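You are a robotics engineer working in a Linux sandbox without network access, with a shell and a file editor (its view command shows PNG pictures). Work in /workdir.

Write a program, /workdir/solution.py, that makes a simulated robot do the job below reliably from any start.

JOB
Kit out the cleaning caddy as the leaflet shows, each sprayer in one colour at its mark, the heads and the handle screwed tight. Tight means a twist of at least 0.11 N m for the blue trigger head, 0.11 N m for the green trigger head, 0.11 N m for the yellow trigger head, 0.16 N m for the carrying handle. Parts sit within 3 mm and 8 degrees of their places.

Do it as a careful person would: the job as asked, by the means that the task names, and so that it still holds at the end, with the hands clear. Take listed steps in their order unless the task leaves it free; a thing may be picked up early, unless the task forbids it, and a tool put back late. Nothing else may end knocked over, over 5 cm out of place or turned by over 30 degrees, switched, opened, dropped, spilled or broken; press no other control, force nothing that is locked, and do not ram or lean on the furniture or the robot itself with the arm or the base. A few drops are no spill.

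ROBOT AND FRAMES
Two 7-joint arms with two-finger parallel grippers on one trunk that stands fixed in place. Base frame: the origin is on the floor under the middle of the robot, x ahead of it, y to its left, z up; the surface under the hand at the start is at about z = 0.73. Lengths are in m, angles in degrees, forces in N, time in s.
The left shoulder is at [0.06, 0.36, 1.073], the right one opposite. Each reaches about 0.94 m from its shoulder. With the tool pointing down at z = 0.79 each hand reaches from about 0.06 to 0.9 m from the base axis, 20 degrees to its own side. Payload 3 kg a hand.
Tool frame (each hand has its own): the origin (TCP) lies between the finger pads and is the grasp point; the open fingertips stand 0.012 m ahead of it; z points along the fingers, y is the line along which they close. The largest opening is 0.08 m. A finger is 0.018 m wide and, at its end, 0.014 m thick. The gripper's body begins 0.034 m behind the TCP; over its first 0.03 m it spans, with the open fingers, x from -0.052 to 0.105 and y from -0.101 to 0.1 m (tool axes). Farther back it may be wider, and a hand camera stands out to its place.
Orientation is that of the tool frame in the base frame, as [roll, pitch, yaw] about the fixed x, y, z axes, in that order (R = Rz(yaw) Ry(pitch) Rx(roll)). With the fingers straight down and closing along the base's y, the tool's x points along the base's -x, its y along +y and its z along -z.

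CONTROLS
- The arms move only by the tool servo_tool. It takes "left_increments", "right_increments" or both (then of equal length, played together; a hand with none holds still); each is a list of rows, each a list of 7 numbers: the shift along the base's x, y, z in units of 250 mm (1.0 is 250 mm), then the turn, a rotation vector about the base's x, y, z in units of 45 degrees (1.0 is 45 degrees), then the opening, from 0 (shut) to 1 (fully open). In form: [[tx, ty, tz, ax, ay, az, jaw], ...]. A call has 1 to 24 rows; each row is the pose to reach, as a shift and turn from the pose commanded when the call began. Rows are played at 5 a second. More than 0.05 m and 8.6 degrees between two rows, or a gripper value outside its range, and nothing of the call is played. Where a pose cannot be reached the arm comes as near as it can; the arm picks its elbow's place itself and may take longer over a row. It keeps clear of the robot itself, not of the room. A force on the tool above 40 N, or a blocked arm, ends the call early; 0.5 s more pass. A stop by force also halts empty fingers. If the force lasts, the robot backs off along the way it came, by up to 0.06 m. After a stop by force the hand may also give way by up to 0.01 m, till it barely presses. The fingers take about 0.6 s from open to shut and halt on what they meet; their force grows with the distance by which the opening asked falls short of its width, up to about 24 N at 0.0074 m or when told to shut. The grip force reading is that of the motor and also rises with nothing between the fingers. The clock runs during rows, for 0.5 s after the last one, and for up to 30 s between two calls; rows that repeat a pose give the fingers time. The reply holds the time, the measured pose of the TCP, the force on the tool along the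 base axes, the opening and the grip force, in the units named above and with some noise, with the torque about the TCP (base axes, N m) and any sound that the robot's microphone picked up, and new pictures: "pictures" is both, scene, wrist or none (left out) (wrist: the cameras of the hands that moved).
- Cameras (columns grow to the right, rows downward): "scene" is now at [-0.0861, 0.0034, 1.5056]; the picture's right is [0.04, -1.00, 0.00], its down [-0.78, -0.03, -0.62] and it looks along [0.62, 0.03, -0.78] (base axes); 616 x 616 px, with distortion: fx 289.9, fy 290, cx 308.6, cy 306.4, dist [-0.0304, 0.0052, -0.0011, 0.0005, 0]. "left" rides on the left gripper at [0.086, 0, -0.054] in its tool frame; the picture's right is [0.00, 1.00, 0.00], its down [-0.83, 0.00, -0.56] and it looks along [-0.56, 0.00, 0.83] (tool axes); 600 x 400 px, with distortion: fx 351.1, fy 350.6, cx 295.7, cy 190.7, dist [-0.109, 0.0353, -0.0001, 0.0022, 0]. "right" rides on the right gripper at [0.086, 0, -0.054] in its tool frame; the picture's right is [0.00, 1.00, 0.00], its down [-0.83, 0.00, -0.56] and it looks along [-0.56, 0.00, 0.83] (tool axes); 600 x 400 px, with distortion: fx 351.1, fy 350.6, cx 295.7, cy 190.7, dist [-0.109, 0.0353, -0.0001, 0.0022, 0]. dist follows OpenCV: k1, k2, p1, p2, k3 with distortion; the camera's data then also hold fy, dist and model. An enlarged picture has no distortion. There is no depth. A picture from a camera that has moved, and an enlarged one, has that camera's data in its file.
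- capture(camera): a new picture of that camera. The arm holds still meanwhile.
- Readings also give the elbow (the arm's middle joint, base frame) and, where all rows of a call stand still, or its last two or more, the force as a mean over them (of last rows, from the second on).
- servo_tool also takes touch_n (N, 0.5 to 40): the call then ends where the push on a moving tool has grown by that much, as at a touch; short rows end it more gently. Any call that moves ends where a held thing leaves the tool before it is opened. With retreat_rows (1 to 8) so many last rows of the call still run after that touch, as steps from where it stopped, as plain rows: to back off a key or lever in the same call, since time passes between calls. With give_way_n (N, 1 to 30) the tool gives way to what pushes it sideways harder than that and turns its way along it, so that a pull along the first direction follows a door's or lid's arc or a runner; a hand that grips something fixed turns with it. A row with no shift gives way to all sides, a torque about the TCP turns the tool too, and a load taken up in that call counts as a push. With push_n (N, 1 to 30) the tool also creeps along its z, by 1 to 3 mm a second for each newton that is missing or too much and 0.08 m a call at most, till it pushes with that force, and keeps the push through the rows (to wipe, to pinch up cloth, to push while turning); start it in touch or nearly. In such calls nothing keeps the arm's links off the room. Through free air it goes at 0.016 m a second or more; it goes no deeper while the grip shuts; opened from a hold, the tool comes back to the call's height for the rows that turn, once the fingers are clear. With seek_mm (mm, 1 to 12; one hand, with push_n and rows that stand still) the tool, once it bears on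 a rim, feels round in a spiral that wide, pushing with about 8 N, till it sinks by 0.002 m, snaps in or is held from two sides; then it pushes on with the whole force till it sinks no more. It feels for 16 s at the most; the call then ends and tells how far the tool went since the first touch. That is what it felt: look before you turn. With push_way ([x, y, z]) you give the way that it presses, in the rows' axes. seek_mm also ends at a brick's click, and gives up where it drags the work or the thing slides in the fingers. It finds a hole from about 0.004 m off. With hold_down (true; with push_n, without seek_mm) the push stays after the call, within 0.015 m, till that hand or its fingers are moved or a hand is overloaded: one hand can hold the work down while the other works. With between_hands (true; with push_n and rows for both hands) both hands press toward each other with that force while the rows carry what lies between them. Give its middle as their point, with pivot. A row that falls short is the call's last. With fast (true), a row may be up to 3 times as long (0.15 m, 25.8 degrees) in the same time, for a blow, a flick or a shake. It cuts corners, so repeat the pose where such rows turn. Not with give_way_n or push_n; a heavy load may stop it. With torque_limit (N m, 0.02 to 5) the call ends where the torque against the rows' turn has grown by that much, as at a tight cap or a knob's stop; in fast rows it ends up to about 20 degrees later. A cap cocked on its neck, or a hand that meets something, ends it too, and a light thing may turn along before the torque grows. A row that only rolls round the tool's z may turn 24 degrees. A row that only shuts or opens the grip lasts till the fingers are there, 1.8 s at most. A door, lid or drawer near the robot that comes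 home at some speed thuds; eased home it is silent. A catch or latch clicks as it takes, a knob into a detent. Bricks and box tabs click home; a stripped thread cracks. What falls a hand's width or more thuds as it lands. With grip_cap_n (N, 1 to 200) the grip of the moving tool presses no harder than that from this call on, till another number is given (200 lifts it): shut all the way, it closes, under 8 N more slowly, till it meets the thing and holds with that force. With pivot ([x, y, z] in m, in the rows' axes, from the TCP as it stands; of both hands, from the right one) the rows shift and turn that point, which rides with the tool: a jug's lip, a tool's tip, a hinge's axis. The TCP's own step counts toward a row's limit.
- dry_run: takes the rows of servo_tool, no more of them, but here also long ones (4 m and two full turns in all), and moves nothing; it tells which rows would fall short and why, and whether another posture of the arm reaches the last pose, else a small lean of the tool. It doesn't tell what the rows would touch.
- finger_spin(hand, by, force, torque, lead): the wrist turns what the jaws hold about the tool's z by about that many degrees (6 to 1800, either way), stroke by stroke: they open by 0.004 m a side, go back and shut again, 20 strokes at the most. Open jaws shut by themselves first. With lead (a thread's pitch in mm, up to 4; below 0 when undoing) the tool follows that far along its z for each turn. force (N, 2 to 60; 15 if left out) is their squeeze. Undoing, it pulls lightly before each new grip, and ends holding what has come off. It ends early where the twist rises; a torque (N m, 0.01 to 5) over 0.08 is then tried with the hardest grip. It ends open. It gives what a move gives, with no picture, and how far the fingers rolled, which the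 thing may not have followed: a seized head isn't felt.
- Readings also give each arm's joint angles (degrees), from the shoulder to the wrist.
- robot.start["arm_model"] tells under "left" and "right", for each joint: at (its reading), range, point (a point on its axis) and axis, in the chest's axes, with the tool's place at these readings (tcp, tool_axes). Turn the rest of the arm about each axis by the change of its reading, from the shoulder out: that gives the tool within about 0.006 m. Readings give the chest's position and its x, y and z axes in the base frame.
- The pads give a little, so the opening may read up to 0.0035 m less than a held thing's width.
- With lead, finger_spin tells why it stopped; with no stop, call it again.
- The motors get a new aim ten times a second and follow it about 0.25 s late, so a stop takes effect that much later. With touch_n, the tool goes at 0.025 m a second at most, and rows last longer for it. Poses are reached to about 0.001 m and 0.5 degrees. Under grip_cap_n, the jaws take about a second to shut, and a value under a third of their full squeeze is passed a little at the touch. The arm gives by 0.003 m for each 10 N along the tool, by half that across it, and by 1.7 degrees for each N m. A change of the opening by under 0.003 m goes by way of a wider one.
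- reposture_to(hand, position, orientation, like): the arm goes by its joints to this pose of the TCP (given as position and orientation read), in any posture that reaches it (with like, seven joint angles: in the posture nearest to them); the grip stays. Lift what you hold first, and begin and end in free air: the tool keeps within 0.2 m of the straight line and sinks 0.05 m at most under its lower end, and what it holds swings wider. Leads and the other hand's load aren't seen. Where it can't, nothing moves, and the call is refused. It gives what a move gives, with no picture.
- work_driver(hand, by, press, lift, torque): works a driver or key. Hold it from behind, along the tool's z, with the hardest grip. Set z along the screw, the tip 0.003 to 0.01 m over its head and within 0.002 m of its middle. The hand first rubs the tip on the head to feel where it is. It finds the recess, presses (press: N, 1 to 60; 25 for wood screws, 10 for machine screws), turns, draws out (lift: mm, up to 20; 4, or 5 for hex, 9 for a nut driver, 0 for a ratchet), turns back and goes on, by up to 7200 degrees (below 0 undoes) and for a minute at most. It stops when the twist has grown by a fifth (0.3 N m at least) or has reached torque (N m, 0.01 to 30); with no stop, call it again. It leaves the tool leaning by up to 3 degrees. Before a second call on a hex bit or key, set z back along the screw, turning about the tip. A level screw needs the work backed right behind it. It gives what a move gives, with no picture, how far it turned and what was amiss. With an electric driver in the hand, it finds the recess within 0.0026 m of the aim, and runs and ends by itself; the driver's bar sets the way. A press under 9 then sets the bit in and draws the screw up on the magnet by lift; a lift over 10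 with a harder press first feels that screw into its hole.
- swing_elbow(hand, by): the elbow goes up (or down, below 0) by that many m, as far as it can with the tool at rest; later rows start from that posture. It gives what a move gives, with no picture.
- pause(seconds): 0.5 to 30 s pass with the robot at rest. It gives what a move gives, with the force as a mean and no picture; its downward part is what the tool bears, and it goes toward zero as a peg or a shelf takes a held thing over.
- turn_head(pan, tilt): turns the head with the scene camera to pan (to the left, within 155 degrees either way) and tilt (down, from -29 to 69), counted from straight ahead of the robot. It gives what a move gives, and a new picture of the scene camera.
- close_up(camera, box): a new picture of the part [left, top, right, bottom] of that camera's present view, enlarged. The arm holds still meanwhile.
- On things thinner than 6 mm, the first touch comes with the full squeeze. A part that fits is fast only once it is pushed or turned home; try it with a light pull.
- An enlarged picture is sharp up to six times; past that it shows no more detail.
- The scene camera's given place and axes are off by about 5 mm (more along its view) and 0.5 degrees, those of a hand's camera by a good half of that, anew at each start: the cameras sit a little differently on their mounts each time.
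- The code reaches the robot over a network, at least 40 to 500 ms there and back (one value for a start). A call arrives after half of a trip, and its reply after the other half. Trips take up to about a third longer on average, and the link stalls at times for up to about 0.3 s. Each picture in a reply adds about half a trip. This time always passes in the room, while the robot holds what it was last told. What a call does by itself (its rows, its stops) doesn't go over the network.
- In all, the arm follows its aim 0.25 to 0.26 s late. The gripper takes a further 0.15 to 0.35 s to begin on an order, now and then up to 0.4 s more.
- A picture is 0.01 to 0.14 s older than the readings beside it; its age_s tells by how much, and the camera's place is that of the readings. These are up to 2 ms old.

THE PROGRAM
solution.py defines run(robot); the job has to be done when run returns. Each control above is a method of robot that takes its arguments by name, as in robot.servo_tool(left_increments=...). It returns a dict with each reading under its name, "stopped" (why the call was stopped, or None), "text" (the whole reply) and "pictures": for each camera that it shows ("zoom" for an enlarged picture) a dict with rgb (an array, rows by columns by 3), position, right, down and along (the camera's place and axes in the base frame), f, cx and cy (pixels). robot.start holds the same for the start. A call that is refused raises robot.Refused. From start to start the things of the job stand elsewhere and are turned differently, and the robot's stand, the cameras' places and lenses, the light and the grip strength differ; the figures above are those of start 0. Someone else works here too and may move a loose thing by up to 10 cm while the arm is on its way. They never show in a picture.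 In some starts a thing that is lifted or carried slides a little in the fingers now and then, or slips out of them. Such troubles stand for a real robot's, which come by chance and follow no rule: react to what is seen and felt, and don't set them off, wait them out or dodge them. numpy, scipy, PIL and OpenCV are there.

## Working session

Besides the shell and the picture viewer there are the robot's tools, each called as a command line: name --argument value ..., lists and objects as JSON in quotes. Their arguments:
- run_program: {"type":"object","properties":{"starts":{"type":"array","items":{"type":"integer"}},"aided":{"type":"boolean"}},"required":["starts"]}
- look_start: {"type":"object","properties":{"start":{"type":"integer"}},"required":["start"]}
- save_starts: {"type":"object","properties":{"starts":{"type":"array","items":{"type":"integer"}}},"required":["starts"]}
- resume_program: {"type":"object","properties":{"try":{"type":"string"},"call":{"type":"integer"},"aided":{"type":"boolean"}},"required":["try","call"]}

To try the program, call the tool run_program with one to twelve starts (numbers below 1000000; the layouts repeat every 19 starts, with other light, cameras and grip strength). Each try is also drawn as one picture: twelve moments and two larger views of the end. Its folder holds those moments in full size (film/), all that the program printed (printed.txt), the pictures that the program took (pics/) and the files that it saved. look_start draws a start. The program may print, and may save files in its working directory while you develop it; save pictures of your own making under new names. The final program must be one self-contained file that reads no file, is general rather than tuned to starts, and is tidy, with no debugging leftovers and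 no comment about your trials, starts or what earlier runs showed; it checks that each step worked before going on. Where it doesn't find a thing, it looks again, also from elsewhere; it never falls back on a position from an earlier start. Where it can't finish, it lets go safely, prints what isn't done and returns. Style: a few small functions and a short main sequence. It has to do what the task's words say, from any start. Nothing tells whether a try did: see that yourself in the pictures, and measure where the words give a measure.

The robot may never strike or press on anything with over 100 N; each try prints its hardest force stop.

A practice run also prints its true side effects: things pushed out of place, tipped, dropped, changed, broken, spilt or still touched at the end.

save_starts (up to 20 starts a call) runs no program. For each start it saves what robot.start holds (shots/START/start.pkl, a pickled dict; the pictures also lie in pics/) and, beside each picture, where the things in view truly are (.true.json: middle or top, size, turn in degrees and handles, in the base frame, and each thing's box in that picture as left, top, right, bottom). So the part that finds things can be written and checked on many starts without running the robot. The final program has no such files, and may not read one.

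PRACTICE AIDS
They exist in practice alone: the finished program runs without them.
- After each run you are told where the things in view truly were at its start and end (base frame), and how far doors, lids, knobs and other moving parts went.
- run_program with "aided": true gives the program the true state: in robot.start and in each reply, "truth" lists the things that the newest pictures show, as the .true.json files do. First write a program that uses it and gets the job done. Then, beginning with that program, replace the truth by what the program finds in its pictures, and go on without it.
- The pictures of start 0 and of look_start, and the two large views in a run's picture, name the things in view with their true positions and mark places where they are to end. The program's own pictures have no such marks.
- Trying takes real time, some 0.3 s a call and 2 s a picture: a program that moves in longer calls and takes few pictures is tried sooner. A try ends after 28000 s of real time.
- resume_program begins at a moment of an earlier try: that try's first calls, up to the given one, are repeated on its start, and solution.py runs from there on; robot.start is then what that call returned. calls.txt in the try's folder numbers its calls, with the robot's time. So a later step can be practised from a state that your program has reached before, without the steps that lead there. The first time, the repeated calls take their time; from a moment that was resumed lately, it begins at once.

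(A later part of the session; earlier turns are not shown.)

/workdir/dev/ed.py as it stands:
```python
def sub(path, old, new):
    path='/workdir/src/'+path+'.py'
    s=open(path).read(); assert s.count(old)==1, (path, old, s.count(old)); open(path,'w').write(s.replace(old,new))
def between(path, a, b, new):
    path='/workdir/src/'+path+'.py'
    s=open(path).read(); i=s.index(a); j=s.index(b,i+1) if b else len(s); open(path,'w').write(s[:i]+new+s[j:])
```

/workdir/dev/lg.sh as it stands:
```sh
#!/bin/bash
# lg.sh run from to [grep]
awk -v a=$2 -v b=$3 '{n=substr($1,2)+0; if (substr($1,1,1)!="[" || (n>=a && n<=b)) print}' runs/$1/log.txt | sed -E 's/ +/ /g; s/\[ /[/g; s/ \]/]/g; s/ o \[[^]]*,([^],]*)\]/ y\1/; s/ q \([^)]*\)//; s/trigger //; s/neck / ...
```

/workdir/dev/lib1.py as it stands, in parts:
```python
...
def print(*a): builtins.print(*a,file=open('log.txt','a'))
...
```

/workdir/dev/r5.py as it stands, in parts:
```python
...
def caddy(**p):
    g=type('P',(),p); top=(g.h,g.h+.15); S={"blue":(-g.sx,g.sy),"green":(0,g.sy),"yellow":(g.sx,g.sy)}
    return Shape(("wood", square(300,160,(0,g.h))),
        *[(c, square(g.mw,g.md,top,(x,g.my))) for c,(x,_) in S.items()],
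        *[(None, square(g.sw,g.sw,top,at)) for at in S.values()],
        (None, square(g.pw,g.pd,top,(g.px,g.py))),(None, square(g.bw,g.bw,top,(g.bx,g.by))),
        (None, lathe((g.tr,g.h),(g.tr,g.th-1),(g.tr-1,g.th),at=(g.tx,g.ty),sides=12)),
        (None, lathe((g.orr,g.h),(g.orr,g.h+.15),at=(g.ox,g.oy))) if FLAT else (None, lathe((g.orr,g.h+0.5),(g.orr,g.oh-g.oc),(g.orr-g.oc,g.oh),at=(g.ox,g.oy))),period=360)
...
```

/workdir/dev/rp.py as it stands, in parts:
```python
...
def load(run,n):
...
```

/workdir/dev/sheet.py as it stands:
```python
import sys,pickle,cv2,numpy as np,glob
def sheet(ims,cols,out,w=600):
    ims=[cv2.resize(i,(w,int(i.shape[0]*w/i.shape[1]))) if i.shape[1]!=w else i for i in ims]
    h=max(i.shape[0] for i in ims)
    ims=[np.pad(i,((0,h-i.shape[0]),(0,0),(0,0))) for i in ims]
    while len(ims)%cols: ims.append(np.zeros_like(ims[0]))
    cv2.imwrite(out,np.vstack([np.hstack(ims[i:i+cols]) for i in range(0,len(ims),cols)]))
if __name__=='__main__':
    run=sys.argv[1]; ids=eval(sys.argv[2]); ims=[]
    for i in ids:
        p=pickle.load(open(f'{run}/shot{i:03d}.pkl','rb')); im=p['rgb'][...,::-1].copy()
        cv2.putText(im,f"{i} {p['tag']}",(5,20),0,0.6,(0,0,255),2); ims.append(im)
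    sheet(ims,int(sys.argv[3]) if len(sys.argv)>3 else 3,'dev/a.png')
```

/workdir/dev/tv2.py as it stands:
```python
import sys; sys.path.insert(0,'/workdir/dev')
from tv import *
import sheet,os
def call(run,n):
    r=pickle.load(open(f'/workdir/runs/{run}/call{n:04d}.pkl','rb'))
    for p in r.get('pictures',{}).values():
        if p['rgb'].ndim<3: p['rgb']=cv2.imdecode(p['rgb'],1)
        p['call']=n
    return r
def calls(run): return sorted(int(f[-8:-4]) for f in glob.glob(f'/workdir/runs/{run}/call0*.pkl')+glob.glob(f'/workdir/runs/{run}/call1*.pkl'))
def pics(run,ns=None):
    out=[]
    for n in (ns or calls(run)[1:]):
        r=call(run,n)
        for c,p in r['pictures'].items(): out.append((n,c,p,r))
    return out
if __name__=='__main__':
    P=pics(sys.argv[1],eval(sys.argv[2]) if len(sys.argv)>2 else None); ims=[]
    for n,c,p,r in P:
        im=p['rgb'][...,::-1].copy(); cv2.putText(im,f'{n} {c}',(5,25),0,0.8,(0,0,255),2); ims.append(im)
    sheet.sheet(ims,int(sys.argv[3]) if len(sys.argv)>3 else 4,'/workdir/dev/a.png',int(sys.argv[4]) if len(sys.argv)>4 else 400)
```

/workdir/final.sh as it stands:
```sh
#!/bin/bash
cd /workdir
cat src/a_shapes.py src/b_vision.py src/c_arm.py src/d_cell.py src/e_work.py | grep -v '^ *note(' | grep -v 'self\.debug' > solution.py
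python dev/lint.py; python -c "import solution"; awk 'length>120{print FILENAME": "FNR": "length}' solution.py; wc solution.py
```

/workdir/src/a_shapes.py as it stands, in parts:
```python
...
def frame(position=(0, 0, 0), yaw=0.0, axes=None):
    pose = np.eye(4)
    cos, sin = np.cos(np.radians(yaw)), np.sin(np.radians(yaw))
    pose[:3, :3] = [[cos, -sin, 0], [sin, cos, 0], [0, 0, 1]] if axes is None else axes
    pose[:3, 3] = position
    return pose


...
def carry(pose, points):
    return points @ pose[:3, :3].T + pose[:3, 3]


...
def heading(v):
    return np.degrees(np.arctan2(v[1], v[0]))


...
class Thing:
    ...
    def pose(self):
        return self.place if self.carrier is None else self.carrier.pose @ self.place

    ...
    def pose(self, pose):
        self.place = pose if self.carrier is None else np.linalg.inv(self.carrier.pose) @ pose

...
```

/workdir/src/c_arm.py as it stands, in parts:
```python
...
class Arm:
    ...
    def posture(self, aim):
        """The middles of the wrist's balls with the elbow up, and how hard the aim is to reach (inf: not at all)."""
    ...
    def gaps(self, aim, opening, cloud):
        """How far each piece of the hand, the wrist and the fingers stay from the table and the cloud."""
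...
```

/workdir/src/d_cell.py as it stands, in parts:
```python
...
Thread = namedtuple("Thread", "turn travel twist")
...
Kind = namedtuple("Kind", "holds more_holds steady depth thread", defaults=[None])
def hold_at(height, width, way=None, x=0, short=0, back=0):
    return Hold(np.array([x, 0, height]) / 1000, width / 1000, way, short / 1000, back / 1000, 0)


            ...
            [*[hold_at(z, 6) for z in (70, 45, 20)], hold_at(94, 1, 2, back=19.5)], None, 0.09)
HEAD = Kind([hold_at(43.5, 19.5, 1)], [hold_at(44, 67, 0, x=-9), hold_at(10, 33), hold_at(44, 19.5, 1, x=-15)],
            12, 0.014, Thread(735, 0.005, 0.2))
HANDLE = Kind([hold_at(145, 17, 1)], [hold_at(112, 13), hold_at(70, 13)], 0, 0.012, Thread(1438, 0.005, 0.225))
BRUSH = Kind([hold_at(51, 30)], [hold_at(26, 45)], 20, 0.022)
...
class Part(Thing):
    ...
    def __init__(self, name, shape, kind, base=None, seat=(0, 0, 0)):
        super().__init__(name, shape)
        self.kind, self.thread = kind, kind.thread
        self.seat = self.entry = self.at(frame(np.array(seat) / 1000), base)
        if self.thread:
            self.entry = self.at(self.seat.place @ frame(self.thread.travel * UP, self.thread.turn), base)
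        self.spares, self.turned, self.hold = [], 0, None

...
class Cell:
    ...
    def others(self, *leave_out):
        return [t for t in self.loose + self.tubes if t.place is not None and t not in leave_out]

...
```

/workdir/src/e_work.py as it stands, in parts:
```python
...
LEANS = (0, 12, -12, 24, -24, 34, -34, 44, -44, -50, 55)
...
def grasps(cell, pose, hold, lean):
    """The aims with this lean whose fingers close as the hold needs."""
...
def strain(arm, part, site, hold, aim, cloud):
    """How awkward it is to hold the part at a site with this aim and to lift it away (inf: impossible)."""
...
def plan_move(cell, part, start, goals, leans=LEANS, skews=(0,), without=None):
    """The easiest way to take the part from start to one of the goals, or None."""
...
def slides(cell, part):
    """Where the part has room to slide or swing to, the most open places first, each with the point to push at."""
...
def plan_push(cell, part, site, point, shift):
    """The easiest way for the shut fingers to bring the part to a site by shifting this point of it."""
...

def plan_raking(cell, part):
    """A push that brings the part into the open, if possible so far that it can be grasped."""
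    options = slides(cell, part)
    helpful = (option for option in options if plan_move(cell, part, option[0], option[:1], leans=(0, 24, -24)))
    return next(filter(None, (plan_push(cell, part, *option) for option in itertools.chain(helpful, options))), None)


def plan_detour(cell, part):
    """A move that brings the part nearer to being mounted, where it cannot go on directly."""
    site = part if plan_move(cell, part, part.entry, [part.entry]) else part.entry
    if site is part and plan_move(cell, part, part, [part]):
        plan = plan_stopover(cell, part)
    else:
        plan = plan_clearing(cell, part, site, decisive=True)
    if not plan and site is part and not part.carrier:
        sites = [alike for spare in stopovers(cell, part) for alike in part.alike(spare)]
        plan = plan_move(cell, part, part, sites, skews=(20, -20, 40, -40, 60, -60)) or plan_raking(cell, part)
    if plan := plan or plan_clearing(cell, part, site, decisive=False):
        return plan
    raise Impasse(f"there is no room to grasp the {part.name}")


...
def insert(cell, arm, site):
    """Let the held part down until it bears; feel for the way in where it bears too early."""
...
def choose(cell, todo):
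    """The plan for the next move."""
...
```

```bash
cd /workdir/dev && cat > t_deck2.py <<'EOF'
from rp import *
cell=load('035_start512',253); part=cell.by['blue trigger head']
base=np.linalg.inv(cell.caddy.pose)@part.pose
new=[hold_at(30.5,44,2,x=-33),hold_at(26.3,52.6,2,x=-11)]
part.kind=HEAD._replace(more_holds=HEAD.more_holds+new)
mid=carry(base,part.shape.middle); h0=heading(base[:,2])
def at(x,y,h): return cell.caddy.pose@frame((x/1000,y/1000,0),h-h0)@frame((-mid[0],-mid[1],0))@base
cloud=cell.cloud(part)
print([(t.name,np.round(carry(np.linalg.inv(cell.caddy.pose),t.middle)*1000)) for t in cell.others(part) if not t.carrier])
for P in (part.pose,at(18.56,-59.17,-78.4),at(112,-45,-94),at(-42.6,-40.5,165.6)):
    part.place=P; print('----')
    itself=carry(P,part.shape.cloud)
    for hold in part.kind.more_holds:
        best=None
        for lean in LEANS:
            for pick in grasps(cell,P,hold,lean):
                for arm in cell.arms:
                    c=arm.posture(pick)[1]
                    if c==np.inf: continue
                    g=np.r_[arm.gaps(pick,hold.opening,cloud),arm.gaps(pick,hold.opening-0.002,itself).min()+0.003]
                    if best is None or g.min()>best[0].min(): best=(g,pick,arm.side,strain(arm,part,part,hold,pick,cloud))
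        print(hold.width, best and (np.round(best[0]*1000,1),best[1:]))
EOF
time python t_deck2.py; grep -n -B2 -A32 "^def caddy_shape" ../src/a_shapes.py
```

```text
[('leaflet', array([ 57., 326., 139.])), ('caddy', array([-2., -2., 13.])), ('rack', array([-320.,   99.,   43.])), ('handle', array([112., 172.,  82.])), ('green trigger head', array([ 295., -105.,   27.])), ('yellow trigger head', array([225., -18.,  27.])), ('funnel', array([347.,  59.,  15.])), ('brush', array([412., 183.,  40.])), ('pumice', array([315., -29.,  18.]))]
----
0.067 (array([-12.1,  -2.9,   3.2,  24.1, 105.6,  11.9,   7.8]), (array([ 0.47, -0.05,  0.77, 98.31,  0.  ]), 'right', inf))
0.033 (array([ -5.9,  -3.1,   4.5,  29.8, 181.2,   5.7,  -3.8]), (array([  0.47,  -0.02,   0.78, -81.59,   0.  ]), 'left', inf))
0.0195 None
0.044 (array([10.8,  8.1, 23.6, 35. , 97.5, -4.1,  4.7]), (array([   0.45,   -0.04,    0.78, -171.59,   44.  ]), 'left', inf))
0.0526 (array([-0.1, -0.5, 27. , 29.3, 92.6, -7. ,  6. ]), (array([   0.47,   -0.04,    0.78, -171.59,   55.  ]), 'left', inf))
----
0.067 (array([ 27.6,  35. ,  35. ,  35. , 136.6,  -0.9,   7.9]), (array([   0.36,   -0.11,    0.78, -163.58,   44.  ]), 'left', inf))
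0.033 (array([  5.3,  -2.2,  35. ,  15.2, 185.8,  -1.4,  -3.8]), (array([ 0.4 , -0.11,  0.78, 16.51, 12.  ]), 'left', inf))
0.0195 None
0.044 (array([ 2.2, 26.7, 35. , 35. , 74.8,  2.7,  6.1]), (array([   0.37,   -0.08,    0.78, -253.49,   24.  ]), 'left', inf))
0.0526 (array([ -3.6,  17.3,  35. ,  35. , 147.9,  -2.7,   6. ]), (array([  0.38,  -0.1 ,   0.78, 106.51,  34.  ]), 'right', inf))
----
0.067 (array([ 32.9,  35. ,  35. ,  35. , 132.5,  -1.4,   7.9]), (array([   0.39,   -0.19,    0.78, -179.18,   34.  ]), 'left', inf))
0.033 (array([ 14.9,  35. ,  -2.5,  29.8, 134.9,   8.4,  -3.8]), (array([   0.42,   -0.2 ,    0.78, -179.09,    0.  ]), 'left', inf))
0.0195 None
0.044 (array([ -9.7,  20.2,  35. ,  33.6, 122.2,   3.5,   6.1]), (array([ 0.4 , -0.17,  0.78, 90.91, 24.  ]), 'right', inf))
0.0526 (array([ 1.9,  4.3, 35. , 16.7, 64.2,  0.6,  3.9]), (array([  0.41,  -0.19,   0.78, -89.09,  55.  ]), 'right', inf))
----
0.067 (array([ -0.4,  12.6,  35. ,  20.2, 104. ,   7.4,   7.8]), (array([ 0.4 , -0.03,  0.78, 80.42, 12.  ]), 'left', inf))
0.033 (array([ -8.7,  18.4,  35. ,  16.9, 174.7,   3.7,  -3.9]), (array([ 0.39, -0.06,  0.78, 80.51, 34.  ]), 'right', inf))
0.0195 None
0.044 (array([ 3.7, 26.8,  5. , 35. , 78.7, -5.3,  4.4]), (array([   0.43,   -0.05,    0.78, -189.49,   24.  ]), 'left', inf))
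0.0526 (array([  7.7,   5.2,  35. ,  31.7, 178.2,   2.8,   6. ]), (array([ 0.4 , -0.05,  0.78, -9.49,  0.  ]), 'left', inf))
207-
208-
209:def caddy_shape():
210-    top = (29.8, 29.95)
211-    return Shape(
212-        ("wood", square(300, 160, (0, 29.8))),
213-        *MARKS,
214-        *[(None, square(46, 46, top, at)) for at in SOCKETS.values()],
215-        (None, square(62, 37, top, PUMICE_POCKET)),
216-        (None, square(49, 49, top, BRUSH_POCKET)),
217-        (None, lathe((3.7, 30), (3.7, 41.3), (2.8, 42.2), at=STUD, sides=12)),
218-        (None, lathe((21.4, 30.4), (21.4, 34.5), (18.5, 37.5), at=BOSS)),
219-        period=360)
220-
221-
222-def rack_shape():
223-    return Shape(
224-        ("wood", square(180, 76, (0, 6))),
225-        ("wood", square(160, 44, (100, 106))),
226-        *[("wood", square(8, 44, (6, 100), (x, 0))) for x in (-76, 76)],
227-        period=180)
228-
229-
230-def leaflet_shape():
231-    def sheet(corners, *depths):
232-        return [[0.495 * up + 0.869 * d - 75, y, 0.869 * up - 0.495 * d + 2] for y, up in corners for d in depths]
233-
234-    return Shape(("print", sheet(itertools.product((-209, 209), (3, 305)), 0, 3)),
235-                 ("wood", sheet(itertools.product((-164, -38), (15, 83)), -0.5, 0)),
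236-                 ("wood", sheet([(185, 245), (105, 232), (112, 200), (196, 218)], -0.5, 0)),
237-                 period=360, yaws=(-40, 40))
238-
239-
240-def bottle_shape(colour):
241-    return Shape(
real	0m3.851s
user	0m3.988s
sys	0m0.056s
```

```bash
cd /workdir && python dev/tv2.py 035_start512 "[119,120,121,130,131,132]" 3 500; cd dev; cat > t_deck3.py <<'EOF'
from rp import *
for n in (121,132,143,154,165):
    cell=load('035_start512',n); part=cell.by['blue trigger head']
    C=np.linalg.inv(cell.caddy.pose); Q=C@part.pose
    print('==',n,carry(Q,part.shape.middle)*1000,heading(Q[:,2]),heading(Q[:,0]))
    for k,extra in enumerate(([],[hold_at(30.5,44,2,x=-33),hold_at(30.5,44,2,x=-40),hold_at(26.3,52.6,2,x=-11)])):
        part.kind=HEAD._replace(more_holds=HEAD.more_holds+extra)
        p=plan_move(cell,part,part,[part]); print('direct',p and (p.hold.width,p.pick))
    if n==121:
      for site,point,shift in slides(cell,part)[:14]:
        p=plan_push(cell,part,site,point,shift)
        print(C[:3,:3]@shift*1000, bool(plan_move(cell,part,site,[site],leans=(0,24,-24))), p and p.pick)
EOF
time python t_deck3.py
```

```text
== 121 [-50.88  10.67 183.23] 144.23961714365433 27.227151432653464
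direct (0.0195, array([  0.45,  -0.04,   0.93, -57.86,   0.  ]))
direct (0.0195, array([  0.45,  -0.04,   0.93, -57.86,   0.  ]))
[ 2.57 29.89  0.  ] True [   0.4    -0.03    0.91 -180.      0.  ]
[-9.06 28.6   0.  ] True [   0.41   -0.05    0.91 -180.      0.  ]
[-19.32  22.95   0.  ] True [   0.42   -0.06    0.91 -180.      0.  ]
[-26.63  13.81   0.  ] True [   0.43   -0.07    0.94 -180.      0.  ]
[-29.89   2.57   0.  ] True [   0.45   -0.08    0.94 -180.      0.  ]
[-28.6   -9.06   0.  ] True [   0.46   -0.08    0.94 -180.      0.  ]
[-22.95 -19.32   0.  ] True [   0.48   -0.07    0.92 -180.      0.  ]
[-13.81 -26.63   0.  ] True [   0.49   -0.05    0.92 -180.      0.  ]
[ -2.57 -29.89   0.  ] True [   0.49   -0.03    0.91 -180.      0.  ]
[  9.06 -28.6    0.  ] True [   0.48   -0.02    0.91 -180.      0.  ]
[ 19.32 -22.95   0.  ] True [   0.47   -0.01    0.91 -180.      0.  ]
[ 26.63 -13.81   0.  ] True [   0.46    0.      0.94 -180.      0.  ]
[29.89 -2.57  0.  ] True [   0.45    0.02    0.94 -180.      0.  ]
[28.6   9.06  0.  ] True [   0.42    0.02    0.94 -180.      0.  ]
== 132 [-41.23  -8.65  45.09] -7.485888637127411 82.57605648603074
direct None
direct (0.044, array([ 0.39, -0.04,  0.78, -2.57,  0.  ]))
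== 143 [-59.49  17.05  45.33] -4.164684671233249 85.75674591812303
direct None
direct (0.044, array([   0.41,   -0.03,    0.78, -179.25,    0.  ]))
== 154 [-72.78  24.31  45.27] 5.970412007562501 96.01192621288507
direct None
direct (0.044, array([   0.42,   -0.02,    0.78, -169.11,   34.  ]))
== 165 [-34.16  14.35  44.92] 19.276441143665995 109.35042194318346
direct None
direct (0.044, array([   0.42,   -0.07,    0.78, -155.81,    0.  ]))
real	0m19.258s
user	0m21.968s
sys	0m0.092s
```

View /workdir/dev/a.png

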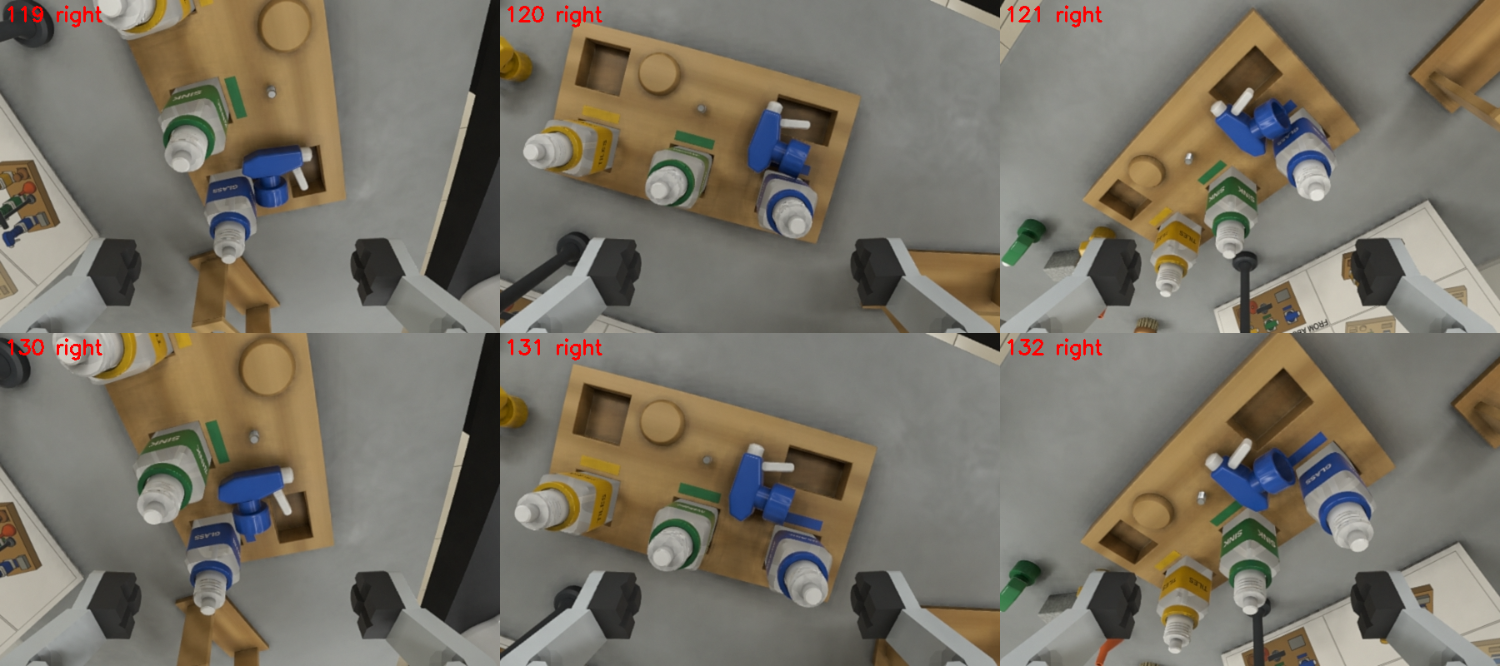

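```bash
cd /workdir && cat > /tmp/e.py <<'EOF'
import sys; sys.path.insert(0,'dev')
from ed import *
sub('d_cell','''HEAD = Kind([hold_at(43.5, 19.5, 1)], [hold_at(44, 67, 0, x=-9), hold_at(10, 33), hold_at(44, 19.5, 1, x=-15)],
            12, 0.014, Thread(735, 0.005, 0.2))''','''HEAD = Kind([hold_at(43.5, 19.5, 1)],
            [hold_at(44, 67, 0, x=-9), hold_at(10, 33), hold_at(44, 19.5, 1, x=-15), hold_at(26.3, 52.6, 2, x=-11),
             hold_at(30.5, 44, 2, x=-32), hold_at(30.5, 44, 2, x=-38)], 12, 0.014, Thread(735, 0.005, 0.2))''')
sub('d_cell','''        self.spares, self.turned, self.hold = [], 0, None''','''        self.spares, self.pushes, self.turned, self.hold = [], [], 0, None''')
between('e_work','def plan_raking(cell, part):','def plan_detour','''def plan_raking(cell, part):
    """A push not yet tried that brings the part into the open, if possible so far that it can be grasped."""
    options = [(site, point, shift) for site, point, shift in slides(cell, part)
               if not any(np.allclose((point, shift), tried, atol=0.008) for tried in part.pushes)]
    helpful = (option for option in options if plan_move(cell, part, option[0], option[:1], leans=(0, 24, -24)))
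    for site, point, shift in itertools.chain(helpful, options):
        if plan := plan_push(cell, part, site, point, shift):
            part.pushes.append((point, shift))
            return plan
    return None


''')
EOF
python /tmp/e.py; grep -n -A14 "^def plan_raking" src/e_work.py; cat build.sh; cat src/z_debug.py | sed -n 1,110p; grep -n "^ *11[0-9]\|^ *12[0-3]" runs/035_start512/calls.txt | cut -c1-150
```

```text
202:def plan_raking(cell, part):
203-    """A push not yet tried that brings the part into the open, if possible so far that it can be grasped."""
204-    options = [(site, point, shift) for site, point, shift in slides(cell, part)
205-               if not any(np.allclose((point, shift), tried, atol=0.008) for tried in part.pushes)]
206-    helpful = (option for option in options if plan_move(cell, part, option[0], option[:1], leans=(0, 24, -24)))
207-    for site, point, shift in itertools.chain(helpful, options):
208-        if plan := plan_push(cell, part, site, point, shift):
209-            part.pushes.append((point, shift))
210-            return plan
211-    return None
212-
213-
214-def plan_detour(cell, part):
215-    """A move that brings the part nearer to being mounted, where it cannot go on directly."""
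216-    site = part if plan_move(cell, part, part.entry, [part.entry]) else part.entry
#!/bin/bash
cd /workdir
cat src/a_shapes.py src/b_vision.py src/c_arm.py src/d_cell.py src/e_work.py src/z_debug.py > solution.py
if [ -n "$1" ]; then echo "RESUME = ('$1', $2)" >> solution.py; fi
if [ -n "$D" ]; then echo "DROPS = $D" >> solution.py; fi
if [ -n "$K" ]; then echo "KINDS = '$K'.split()" >> solution.py; fi
if [ -n "$S" ]; then echo "STEPS = [$S]" >> solution.py; fi
python -m pyflakes solution.py 2>/dev/null | grep -v "redefinition\|multiple imports"; python -c "import solution"


# ======== development only
import pickle, time, traceback
np.set_printoptions(precision=2, suppress=True, linewidth=200)
_S = dict(n=0, clock=0, truth={})
def _fmt(a):
    if isinstance(a, (float, np.floating)): return f"{a:.2f}"
    if isinstance(a, (tuple, list)): return "(" + " ".join(_fmt(x) for x in a) + ")"
    return str(a)
def note(*a):
    with open("log.txt", "a") as f: f.write(f"[{_S['n']} {_S['clock']:.0f}] " + " ".join(_fmt(x) for x in a) + "\n")
def _err(thing):
    key = thing.name.replace(" bottle", "-banded bottle") if "tube" not in thing.name else "dip tube"
    T = [t for t in _S["truth"].get("now", []) if key in t["name"]]
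    if not T: return ""
    mid = (thing.shape.corners.max(0) + thing.shape.corners.min(0)) / 2
    if "caddy" in key: mid[2] = 0.021
    c = carry(thing.pose, mid); t = min(T, key=lambda t: np.linalg.norm(c - t["centre"]))
    y = wrap(yaw_of(thing.pose) - t["yaw"], thing.shape.period) if thing.shape.period else 0
    return f"ERR {((c - t['centre']) * 1000).round(1)} yaw {y:.1f} tilt {tilt_of(thing.pose):.1f}/{t['tilt']}"
_fit, _search, _run, _shows = fit, search, run, Cell.shows
def fit(thing, views, others, slack=STANDING, about=None, reach=REACH):
    a = thing.pose; q = _fit(thing, views, others, slack, about, reach)
    note("  fit", thing.name, len(views), "q", q, "d", ((thing.pose - a)[:3, 3] * 1000).round(1), _err(thing), views[0].mount if len(slack) > 6 else "")
    with open("fits.pkl", "ab") as f:
        pickle.dump(dict(n=_S["n"], name=thing.name, start=a, end=thing.pose, slack=slack, about=about, reach=reach, q=q, views=[(v.call, v.mount, [x.pose for x in v.fingers]) for v in views], others=[(o.name, o.pose) for o in others]), f)
    return q
def search(thing, views, others, area, *a):
    s = _search(thing, views, others, area, *a); note("  search", thing.name, len(views), [a for a, b in s]); return s
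def _shows2(self, thing, view):
    s = _shows(self, thing, view); note("  shows", thing.name, s); return s
Cell.shows = _shows2
_vinit = View.__init__
def _vinit2(self, picture, *a, **k):
    _vinit(self, picture, *a, **k); self.call = picture.get("call", 0)
View.__init__ = _vinit2
class _Spy:
    def __init__(s, robot):
        s.robot, s.start, s.Refused = robot, robot.start, robot.Refused
        pickle.dump(dict(robot.start), open("call0000.pkl", "wb"))
    def __getattr__(s, name):
        def call(**k):
            r = getattr(s.robot, name)(**k); _S["n"] += 1; _S["clock"] = r.get("clock", _S["clock"])
            if r.get("truth"): _S["truth"]["now"] = r["truth"]
            side = "left" if "left_increments" in k else "right" if "right_increments" in k else None
            for p in r.get("pictures", {}).values(): p["call"] = _S["n"]
            keep = dict(r); keep["args"] = (name, k)
            keep["pictures"] = {c: {**p, "rgb": cv2.imencode(".png", p["rgb"])[1]} for c, p in r.get("pictures", {}).items()}
            pickle.dump(keep, open(f"call{_S['n']:04d}.pkl", "wb"))
            if side:
                extra = [l for l in r["text"].split("\n") if not l.startswith(("left", "right", "chest", "head", "clock", "stopped in", "stops so"))]
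                note(side[0].upper(), len(k[side + "_increments"]), {a: b for a, b in k.items() if a in ("touch_n", "push_n", "seek_mm")} or "", "p", r[side + "_position"], "o", r[side + "_orientation"], "F", r[side + "_force"], "Tz", r[side + "_ft_torque"][2], "w", f'{r[side + "_opening"]*1000:.1f}', "q", [int(x) for x in r[side + "_joint angles"]], (r["stopped"] or "")[15:80], extra or "")
            return r
        return call
_fmt0 = _fmt
def _fmt(a):
    if isinstance(a, list) and len(a) == 3 and all(isinstance(x, float) for x in a): return str(a).replace(" ", "")
    return _fmt0(a)
RESUME = None; STEPS = range(9)
_proceed, _survey = proceed, Cell.survey
def _save(cell):
    nm = lambda c: None if c is None else c.side if isinstance(c, Arm) else c.name
    pickle.dump(dict(things={t.name: {**{k: v for k, v in vars(t).items() if k in ("place", "turned")}, "carrier": nm(t.carrier)} for t in cell.loose + cell.tubes},
                     todo=[p.name for s in cell.steps for p in s], table=cell.table.place,
                     arms={a.side: {k: getattr(a, k) for k in ("sent", "aim", "opening", "mount")} for a in cell.arms}), open(f"state{_S['n']:04d}.pkl", "wb"))
def proceed(cell):
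    _save(cell); note("ADVANCE"); return _proceed(cell)
def _survey2(cell):
    for i, s in enumerate(cell.steps):
        if i not in STEPS:
            for p in s: del cell.step_of[p]
            s.clear()
    if not RESUME: return _survey(cell)
    st = pickle.load(open(f"/workdir/runs/{RESUME[0]}/state{RESUME[1]:04d}.pkl", "rb")); _S["n"] = RESUME[1]
    by = {t.name: t for t in cell.loose + cell.tubes}; by[None] = None
    for name, d in st["things"].items():
        vars(by[name]).update({**d, "carrier": by[d["carrier"]]})
    for s in cell.steps: s[:] = [p for p in s if p.name in st["todo"]]
    for a in cell.arms: vars(a).update(st["arms"][a.side])
    cell.table.place = st.get('table', frame((*cell.leaflet.pose[:2, 3] - (0.195, 0), TABLE)))
Cell.survey = _survey2
def run(robot):
    if RESUME:
        robot.start.update({k: v for k, v in pickle.load(open(f"/workdir/runs/{RESUME[0]}/call0000.pkl", "rb")).items() if k not in robot.start})
    t = time.process_time()
    try: _run(_Spy(robot))
    except Exception: note(traceback.format_exc()); print(traceback.format_exc()[-600:])
    note("cpu", time.process_time() - t)
DROPS = 0
_travel = Cell.travel
def _travel2(self, arm, goal, *first, look=False):
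    if "rng" not in _S:
        _S["rng"] = np.random.default_rng(int(abs(self.robot.start["pictures"].get("scene", dict(f=1))["f"]) * 1e4) + int(abs(self.robot.start["left_position"][0]) * 1e4))
        _S["drop"] = list(_S["rng"].choice(KINDS, DROPS, replace=False)); _S["skip"] = {k: _S["rng"].integers(3) if k in ("bottle", "ring", "tube", "head") and KINDS.count(k) == 1 else 0 for k in KINDS}; _S["done"] = set()
    kind = arm.held and ("tube" if "tube" in arm.held.name else arm.held.name.split()[-1])
    if first and kind in _S["drop"] and arm.held.name not in _S["done"]:
        _S["skip"][kind] -= 1
        if _S["skip"][kind] < 0:
            _S["drop"].remove(kind); _S["done"].add(arm.held.name)
            def play(rows, look=False, **o):
                del arm.play
                k = _S["rng"].integers(min(7, len(rows) - 6), len(rows) - 4); w = min(arm.read("opening") + 0.012, 0.08)
                note("HARNESS", arm.held.name, k, len(rows), rows[k][:5])
                arm.play(rows[:k] + [np.r_[r[:5], w] for r in rows[k:k + 4]]); arm.play(arm.rest(0.0))
                return "test drop"
            arm.play = play
    return _travel(self, arm, goal, *first, look=look)
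Cell.travel = _travel2
KINDS = ["bottle", "ring", "tube", "head", "handle", "brush", "pumice", "funnel"]
110:110 353.4 s servo_tool
111:111 356.6 s servo_tool
112:112 358.2 s servo_tool
113:113 362.4 s servo_tool
114:114 363.9 s servo_tool
115:115 365.5 s servo_tool
116:116 366.5 s swing_elbow
117:117 370.5 s servo_tool
118:118 375.1 s servo_tool
119:119 379.3 s servo_tool
120:120 382.1 s servo_tool
121:121 384.9 s servo_tool
122:122 418.4 s servo_tool
123:123 422.7 s servo_tool
```

```bash
cd /workdir && ls runs/035_start512 | grep state | sed -n 12,22p; cd dev; cat > t_deck4.py <<'EOF'
from rp import *
for n in (137,148,159,170,181,253):
    cell=load('035_start512',n); part=cell.by['blue trigger head']
    t=time.time(); p=choose(cell,cell.steps[3]); print(n,p.part.name,p.hold and (p.hold.width,p.hold.point),p.pick,p.place,time.time()-t)
EOF
python t_deck4.py; cd ..; S=3 ./build.sh 035_start512 126
```

```text
state0113.pkl
state0126.pkl
state0137.pkl
state0148.pkl
state0159.pkl
state0170.pkl
state0181.pkl
state0192.pkl
state0203.pkl
state0214.pkl
state0225.pkl
137 blue trigger head (0.044, array([-0.04,  0.  ,  0.03])) [  0.41  -0.03   0.78 180.75   0.  ] [  0.31   0.17   0.75 240.75   0.  ] 53.66192603111267
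148 blue trigger head (0.044, array([-0.04,  0.  ,  0.03])) [   0.42   -0.02    0.78 -169.11   24.  ] [  0.34   0.34   0.75 -49.11  24.  ] 84.82599997520447
159 blue trigger head (0.044, array([-0.04,  0.  ,  0.03])) [  0.42  -0.07   0.78 204.19  12.  ] [  0.29   0.19   0.75 204.19  12.  ] 74.63148617744446
170 blue trigger head (0.044, array([-0.04,  0.  ,  0.03])) [   0.43   -0.04    0.78 -170.17   24.  ] [   0.31    0.17    0.75 -110.17   24.  ] 51.330617904663086
181 blue trigger head None [  0.41  -0.07   0.8  120.     0.  ] [  0.45  -0.05   0.8  120.     0.  ] 40.52703905105591
253 blue trigger head None [  0.41  -0.07   0.8  120.     0.  ] [  0.45  -0.05   0.8  120.     0.  ] 41.04171872138977
```

resume_program --try "035_start512" --call 126

```text
start 512: the program ran to its end; ended at 869 s after 139 calls; force stops 0; side effects: none; picture: runs/036_start512/film.png
truly, at the start (base frame, m): cleaning caddy middle [0.439, -0.086, 0.751], turned -85.0 degrees; blue-banded bottle middle [0.614, 0.002, 0.782], turned 65.0 degrees; blue neck ring middle [0.393, 0.229, 0.734], turned -75.0 degrees; dip tube middle [0.496, 0.287, 0.797], turned -74.0 degrees; green-banded bottle middle [0.343, 0.167, 0.782], turned 83.0 degrees; green neck ring middle [0.303, 0.265, 0.734], turned -155.0 degrees; dip tube middle [0.51, 0.239, 0.797], turned -74.0 degrees; yellow-banded bottle middle [0.286, -0.084, 0.782], turned 161.0 degrees; yellow neck ring middle [0.294, 0.044, 0.734], turned 128.0 degrees; dip tube middle [0.523, 0.191, 0.797], turned -74.0 degrees; pumice block middle [0.437, -0.403, 0.748], turned -119.0 degrees; round scrubbing brush middle [0.657, -0.481, 0.76], turned 31.0 degrees; small orange funnel middle [0.528, -0.426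, 0.759], turned 18.0 degrees; blue trigger head middle [0.276, -0.299, 0.756], turned 10.0 degrees; green trigger head middle [0.359, -0.396, 0.756], turned 94.0 degrees; yellow trigger head middle [0.447, -0.316, 0.756], turned 152.0 degrees
truly, at the end (base frame, m): cleaning caddy middle [0.439, -0.086, 0.751], turned -85.0 degrees; blue-banded bottle middle [0.471, 0.017, 0.79], turned 92.0 degrees; blue neck ring middle [0.471, 0.017, 0.82], turned -75.0 degrees; dip tube middle [0.488, -0.182, 0.803], turned -73.0 degrees; green-banded bottle middle [0.479, -0.083, 0.79], turned 92.0 degrees; green neck ring middle [0.479, -0.083, 0.82], turned -156.0 degrees; dip tube middle [0.479, -0.083, 0.803], turned -74.0 degrees; yellow-banded bottle middle [0.487, -0.183, 0.79], turned -178.0 degrees; yellow neck ring middle [0.487, -0.182, 0.82], turned 120.0 degrees; pumice block middle [0.437, -0.403, 0.748], turned -119.0 degrees; round scrubbing brush middle [0.657, -0.481, 0.76], turned 31.0 degrees; small orange funnel middle [0.528, -0.426, 0.759], turned 18.0 degrees; blue trigger head middle [0.47, 0.025, 0.854], turned -85.0 degrees; green trigger head middle [0.479, -0.074, 0.854], turned -86.0 degrees; yellow trigger head middle [0.486, -0.174, 0.854], turned -85.0 degrees; carrying handle middle [0.619, -0.183, 0.807], turned 177.0 degrees
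Setback: the blue trigger head is gone from its place.
```

```bash
cd /workdir; W=180 bash dev/lg.sh 036_start512 0 9999 "SETBACK|plan|identified|tightened|regrasp|settled|cpu"; ./final.sh; cp solution.py /tmp/final_a.py; wc solution.py
```

```text
[127 431] plan blue head right 19.04 0.04 [0.39 -0.04 0.78 -2.57 0.] [0.31 0.17 0.75 57.43 -0.] 101.06 101.06 None
[129 470] SETBACK the blue head is gone from its place
[134 488] identified blue head 0.72 [428.08 -5.25 780.08] 100.05 None
[134 488] plan blue head right 20.37 0.04 [0.39 -0.03 0.77 0.58 0.] [0.3 0.18 0.75 30.58 0.] 100.05 100.05 None
[147 560] identified blue head 0.74 [314.07 225.13 750.36] 100.69 None
[147 560] plan blue head left 11.11 0.07 [0.33 0.18 0.75 -60.26 44.] [0.68 0.4 0.78 -60.2 -44.69] 100.69 12.00 None
[160 612] identified blue head 0.87 [685.21 413.24 730.] 0.00 None
[160 612] plan blue head left 0.77 0.02 [0.69 0.41 0.77 34.99 0.] [0.47 0.02 0.88 -69.89 0.] 0.00 0.00 blue bottle
[171 647] regrasp [0.09 -0.09 -0.18] [-0.06 -0.08 -0.02]
[175 657] regrasp [0.19 0.11 0.24] [-0.08 0.06 0.09]
[179 667] regrasp [0.19 -0.19 -0.24] [0.03 -0.28 -0.11]
[183 676] regrasp [0.59 0.81 -0.21] [0.05 0.22 0.29]
[188 684] tightened blue head 737.14 (0 0 0.01 0.15 0.35)
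[190 688] settled blue head 0.90 [0.64 1.25 0.22] 0.35 -0.58
[191 689] plan yellow head right 4.06 0.02 [0.44 -0.31 0.77 -28.56 0.] [0.49 -0.18 0.88 110.05 0.] 0.00 0.00 yellow bottle
[204 724] regrasp [0.23 -0.08 0.2] [0.09 0.04 -0.16]
[208 734] regrasp [0.13 0.22 -0.38] [-0.1 -0.26 0.07]
[212 744] regrasp [0.43 0.42 -0.45] [0.13 -0.05 -0.03]
[217 755] regrasp [-0.47 -0.18 -0.13] [-0.19 -0.3 -0.03]
[221 760] tightened yellow head 736.32 (0 0 0.06 0.20 0.21)
[223 763] settled yellow head 0.84 [0.94 -1.26 -0.23] 0.47 0.31
[223 763] plan green head right 4.84 0.02 [0.36 -0.39 0.78 -86.31 24.] [0.48 -0.08 0.88 109.65 24.] 0.00 0.00 green bottle
[233 794] settled green head 0.94 [0.76 -0.82 0.83] 0.40 -0.07
[241 811] regrasp [1.21 -0.37 -0.28] [-0.06 0.08 -0.01]
[245 821] regrasp [-0.29 0.13 0.24] [0.36 0. -0.11]
[249 831] regrasp [-0.79 0.93 -0.33] [0.11 -0.16 0.19]
[254 842] regrasp [-0.29 0.03 0.99] [-0.08 -0.06 -0.21]
[258 847] tightened green head 736.07 (0 0 0.03 0.17 0.28)
[260 851] settled green head 0.90 [-0.1 -0.01 0.54] 0.27 -0.41
[265 869] cpu 121.71
unused local self squared
unused globals ['run']
attrs ['Refused', 'T', '_replace', 'all', 'any', 'append', 'argmax', 'arm', 'as_matrix', 'as_rotvec', 'astype', 'back', 'capture', 'choice', 'clip', 'close_up', 'cost', 'default_rng', 'depth', 'dirichlet', 'equations', 'extend', 'fromkeys', 'get', 'holds', 'inv', 'item', 'items', 'join', 'max', 'mean', 'merit', 'min', 'more_holds', 'neighbors', 'norm', 'normal', 'part', 'pick', 'point', 'pop', 'quality', 'query', 'ravel', 'remove', 'reposture_to', 'reshape', 'round', 'servo_tool', 'setdefault', 'setter', 'short', 'simplices', 'site', 'skew', 'solve', 'sort', 'start', 'steady', 'sum', 'swing_elbow', 'thing', 'tolist', 'transpose', 'turn', 'twist', 'uniform', 'values', 'width']
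 1992 12127 98788 solution.py
 1992 12127 98788 solution.py
```

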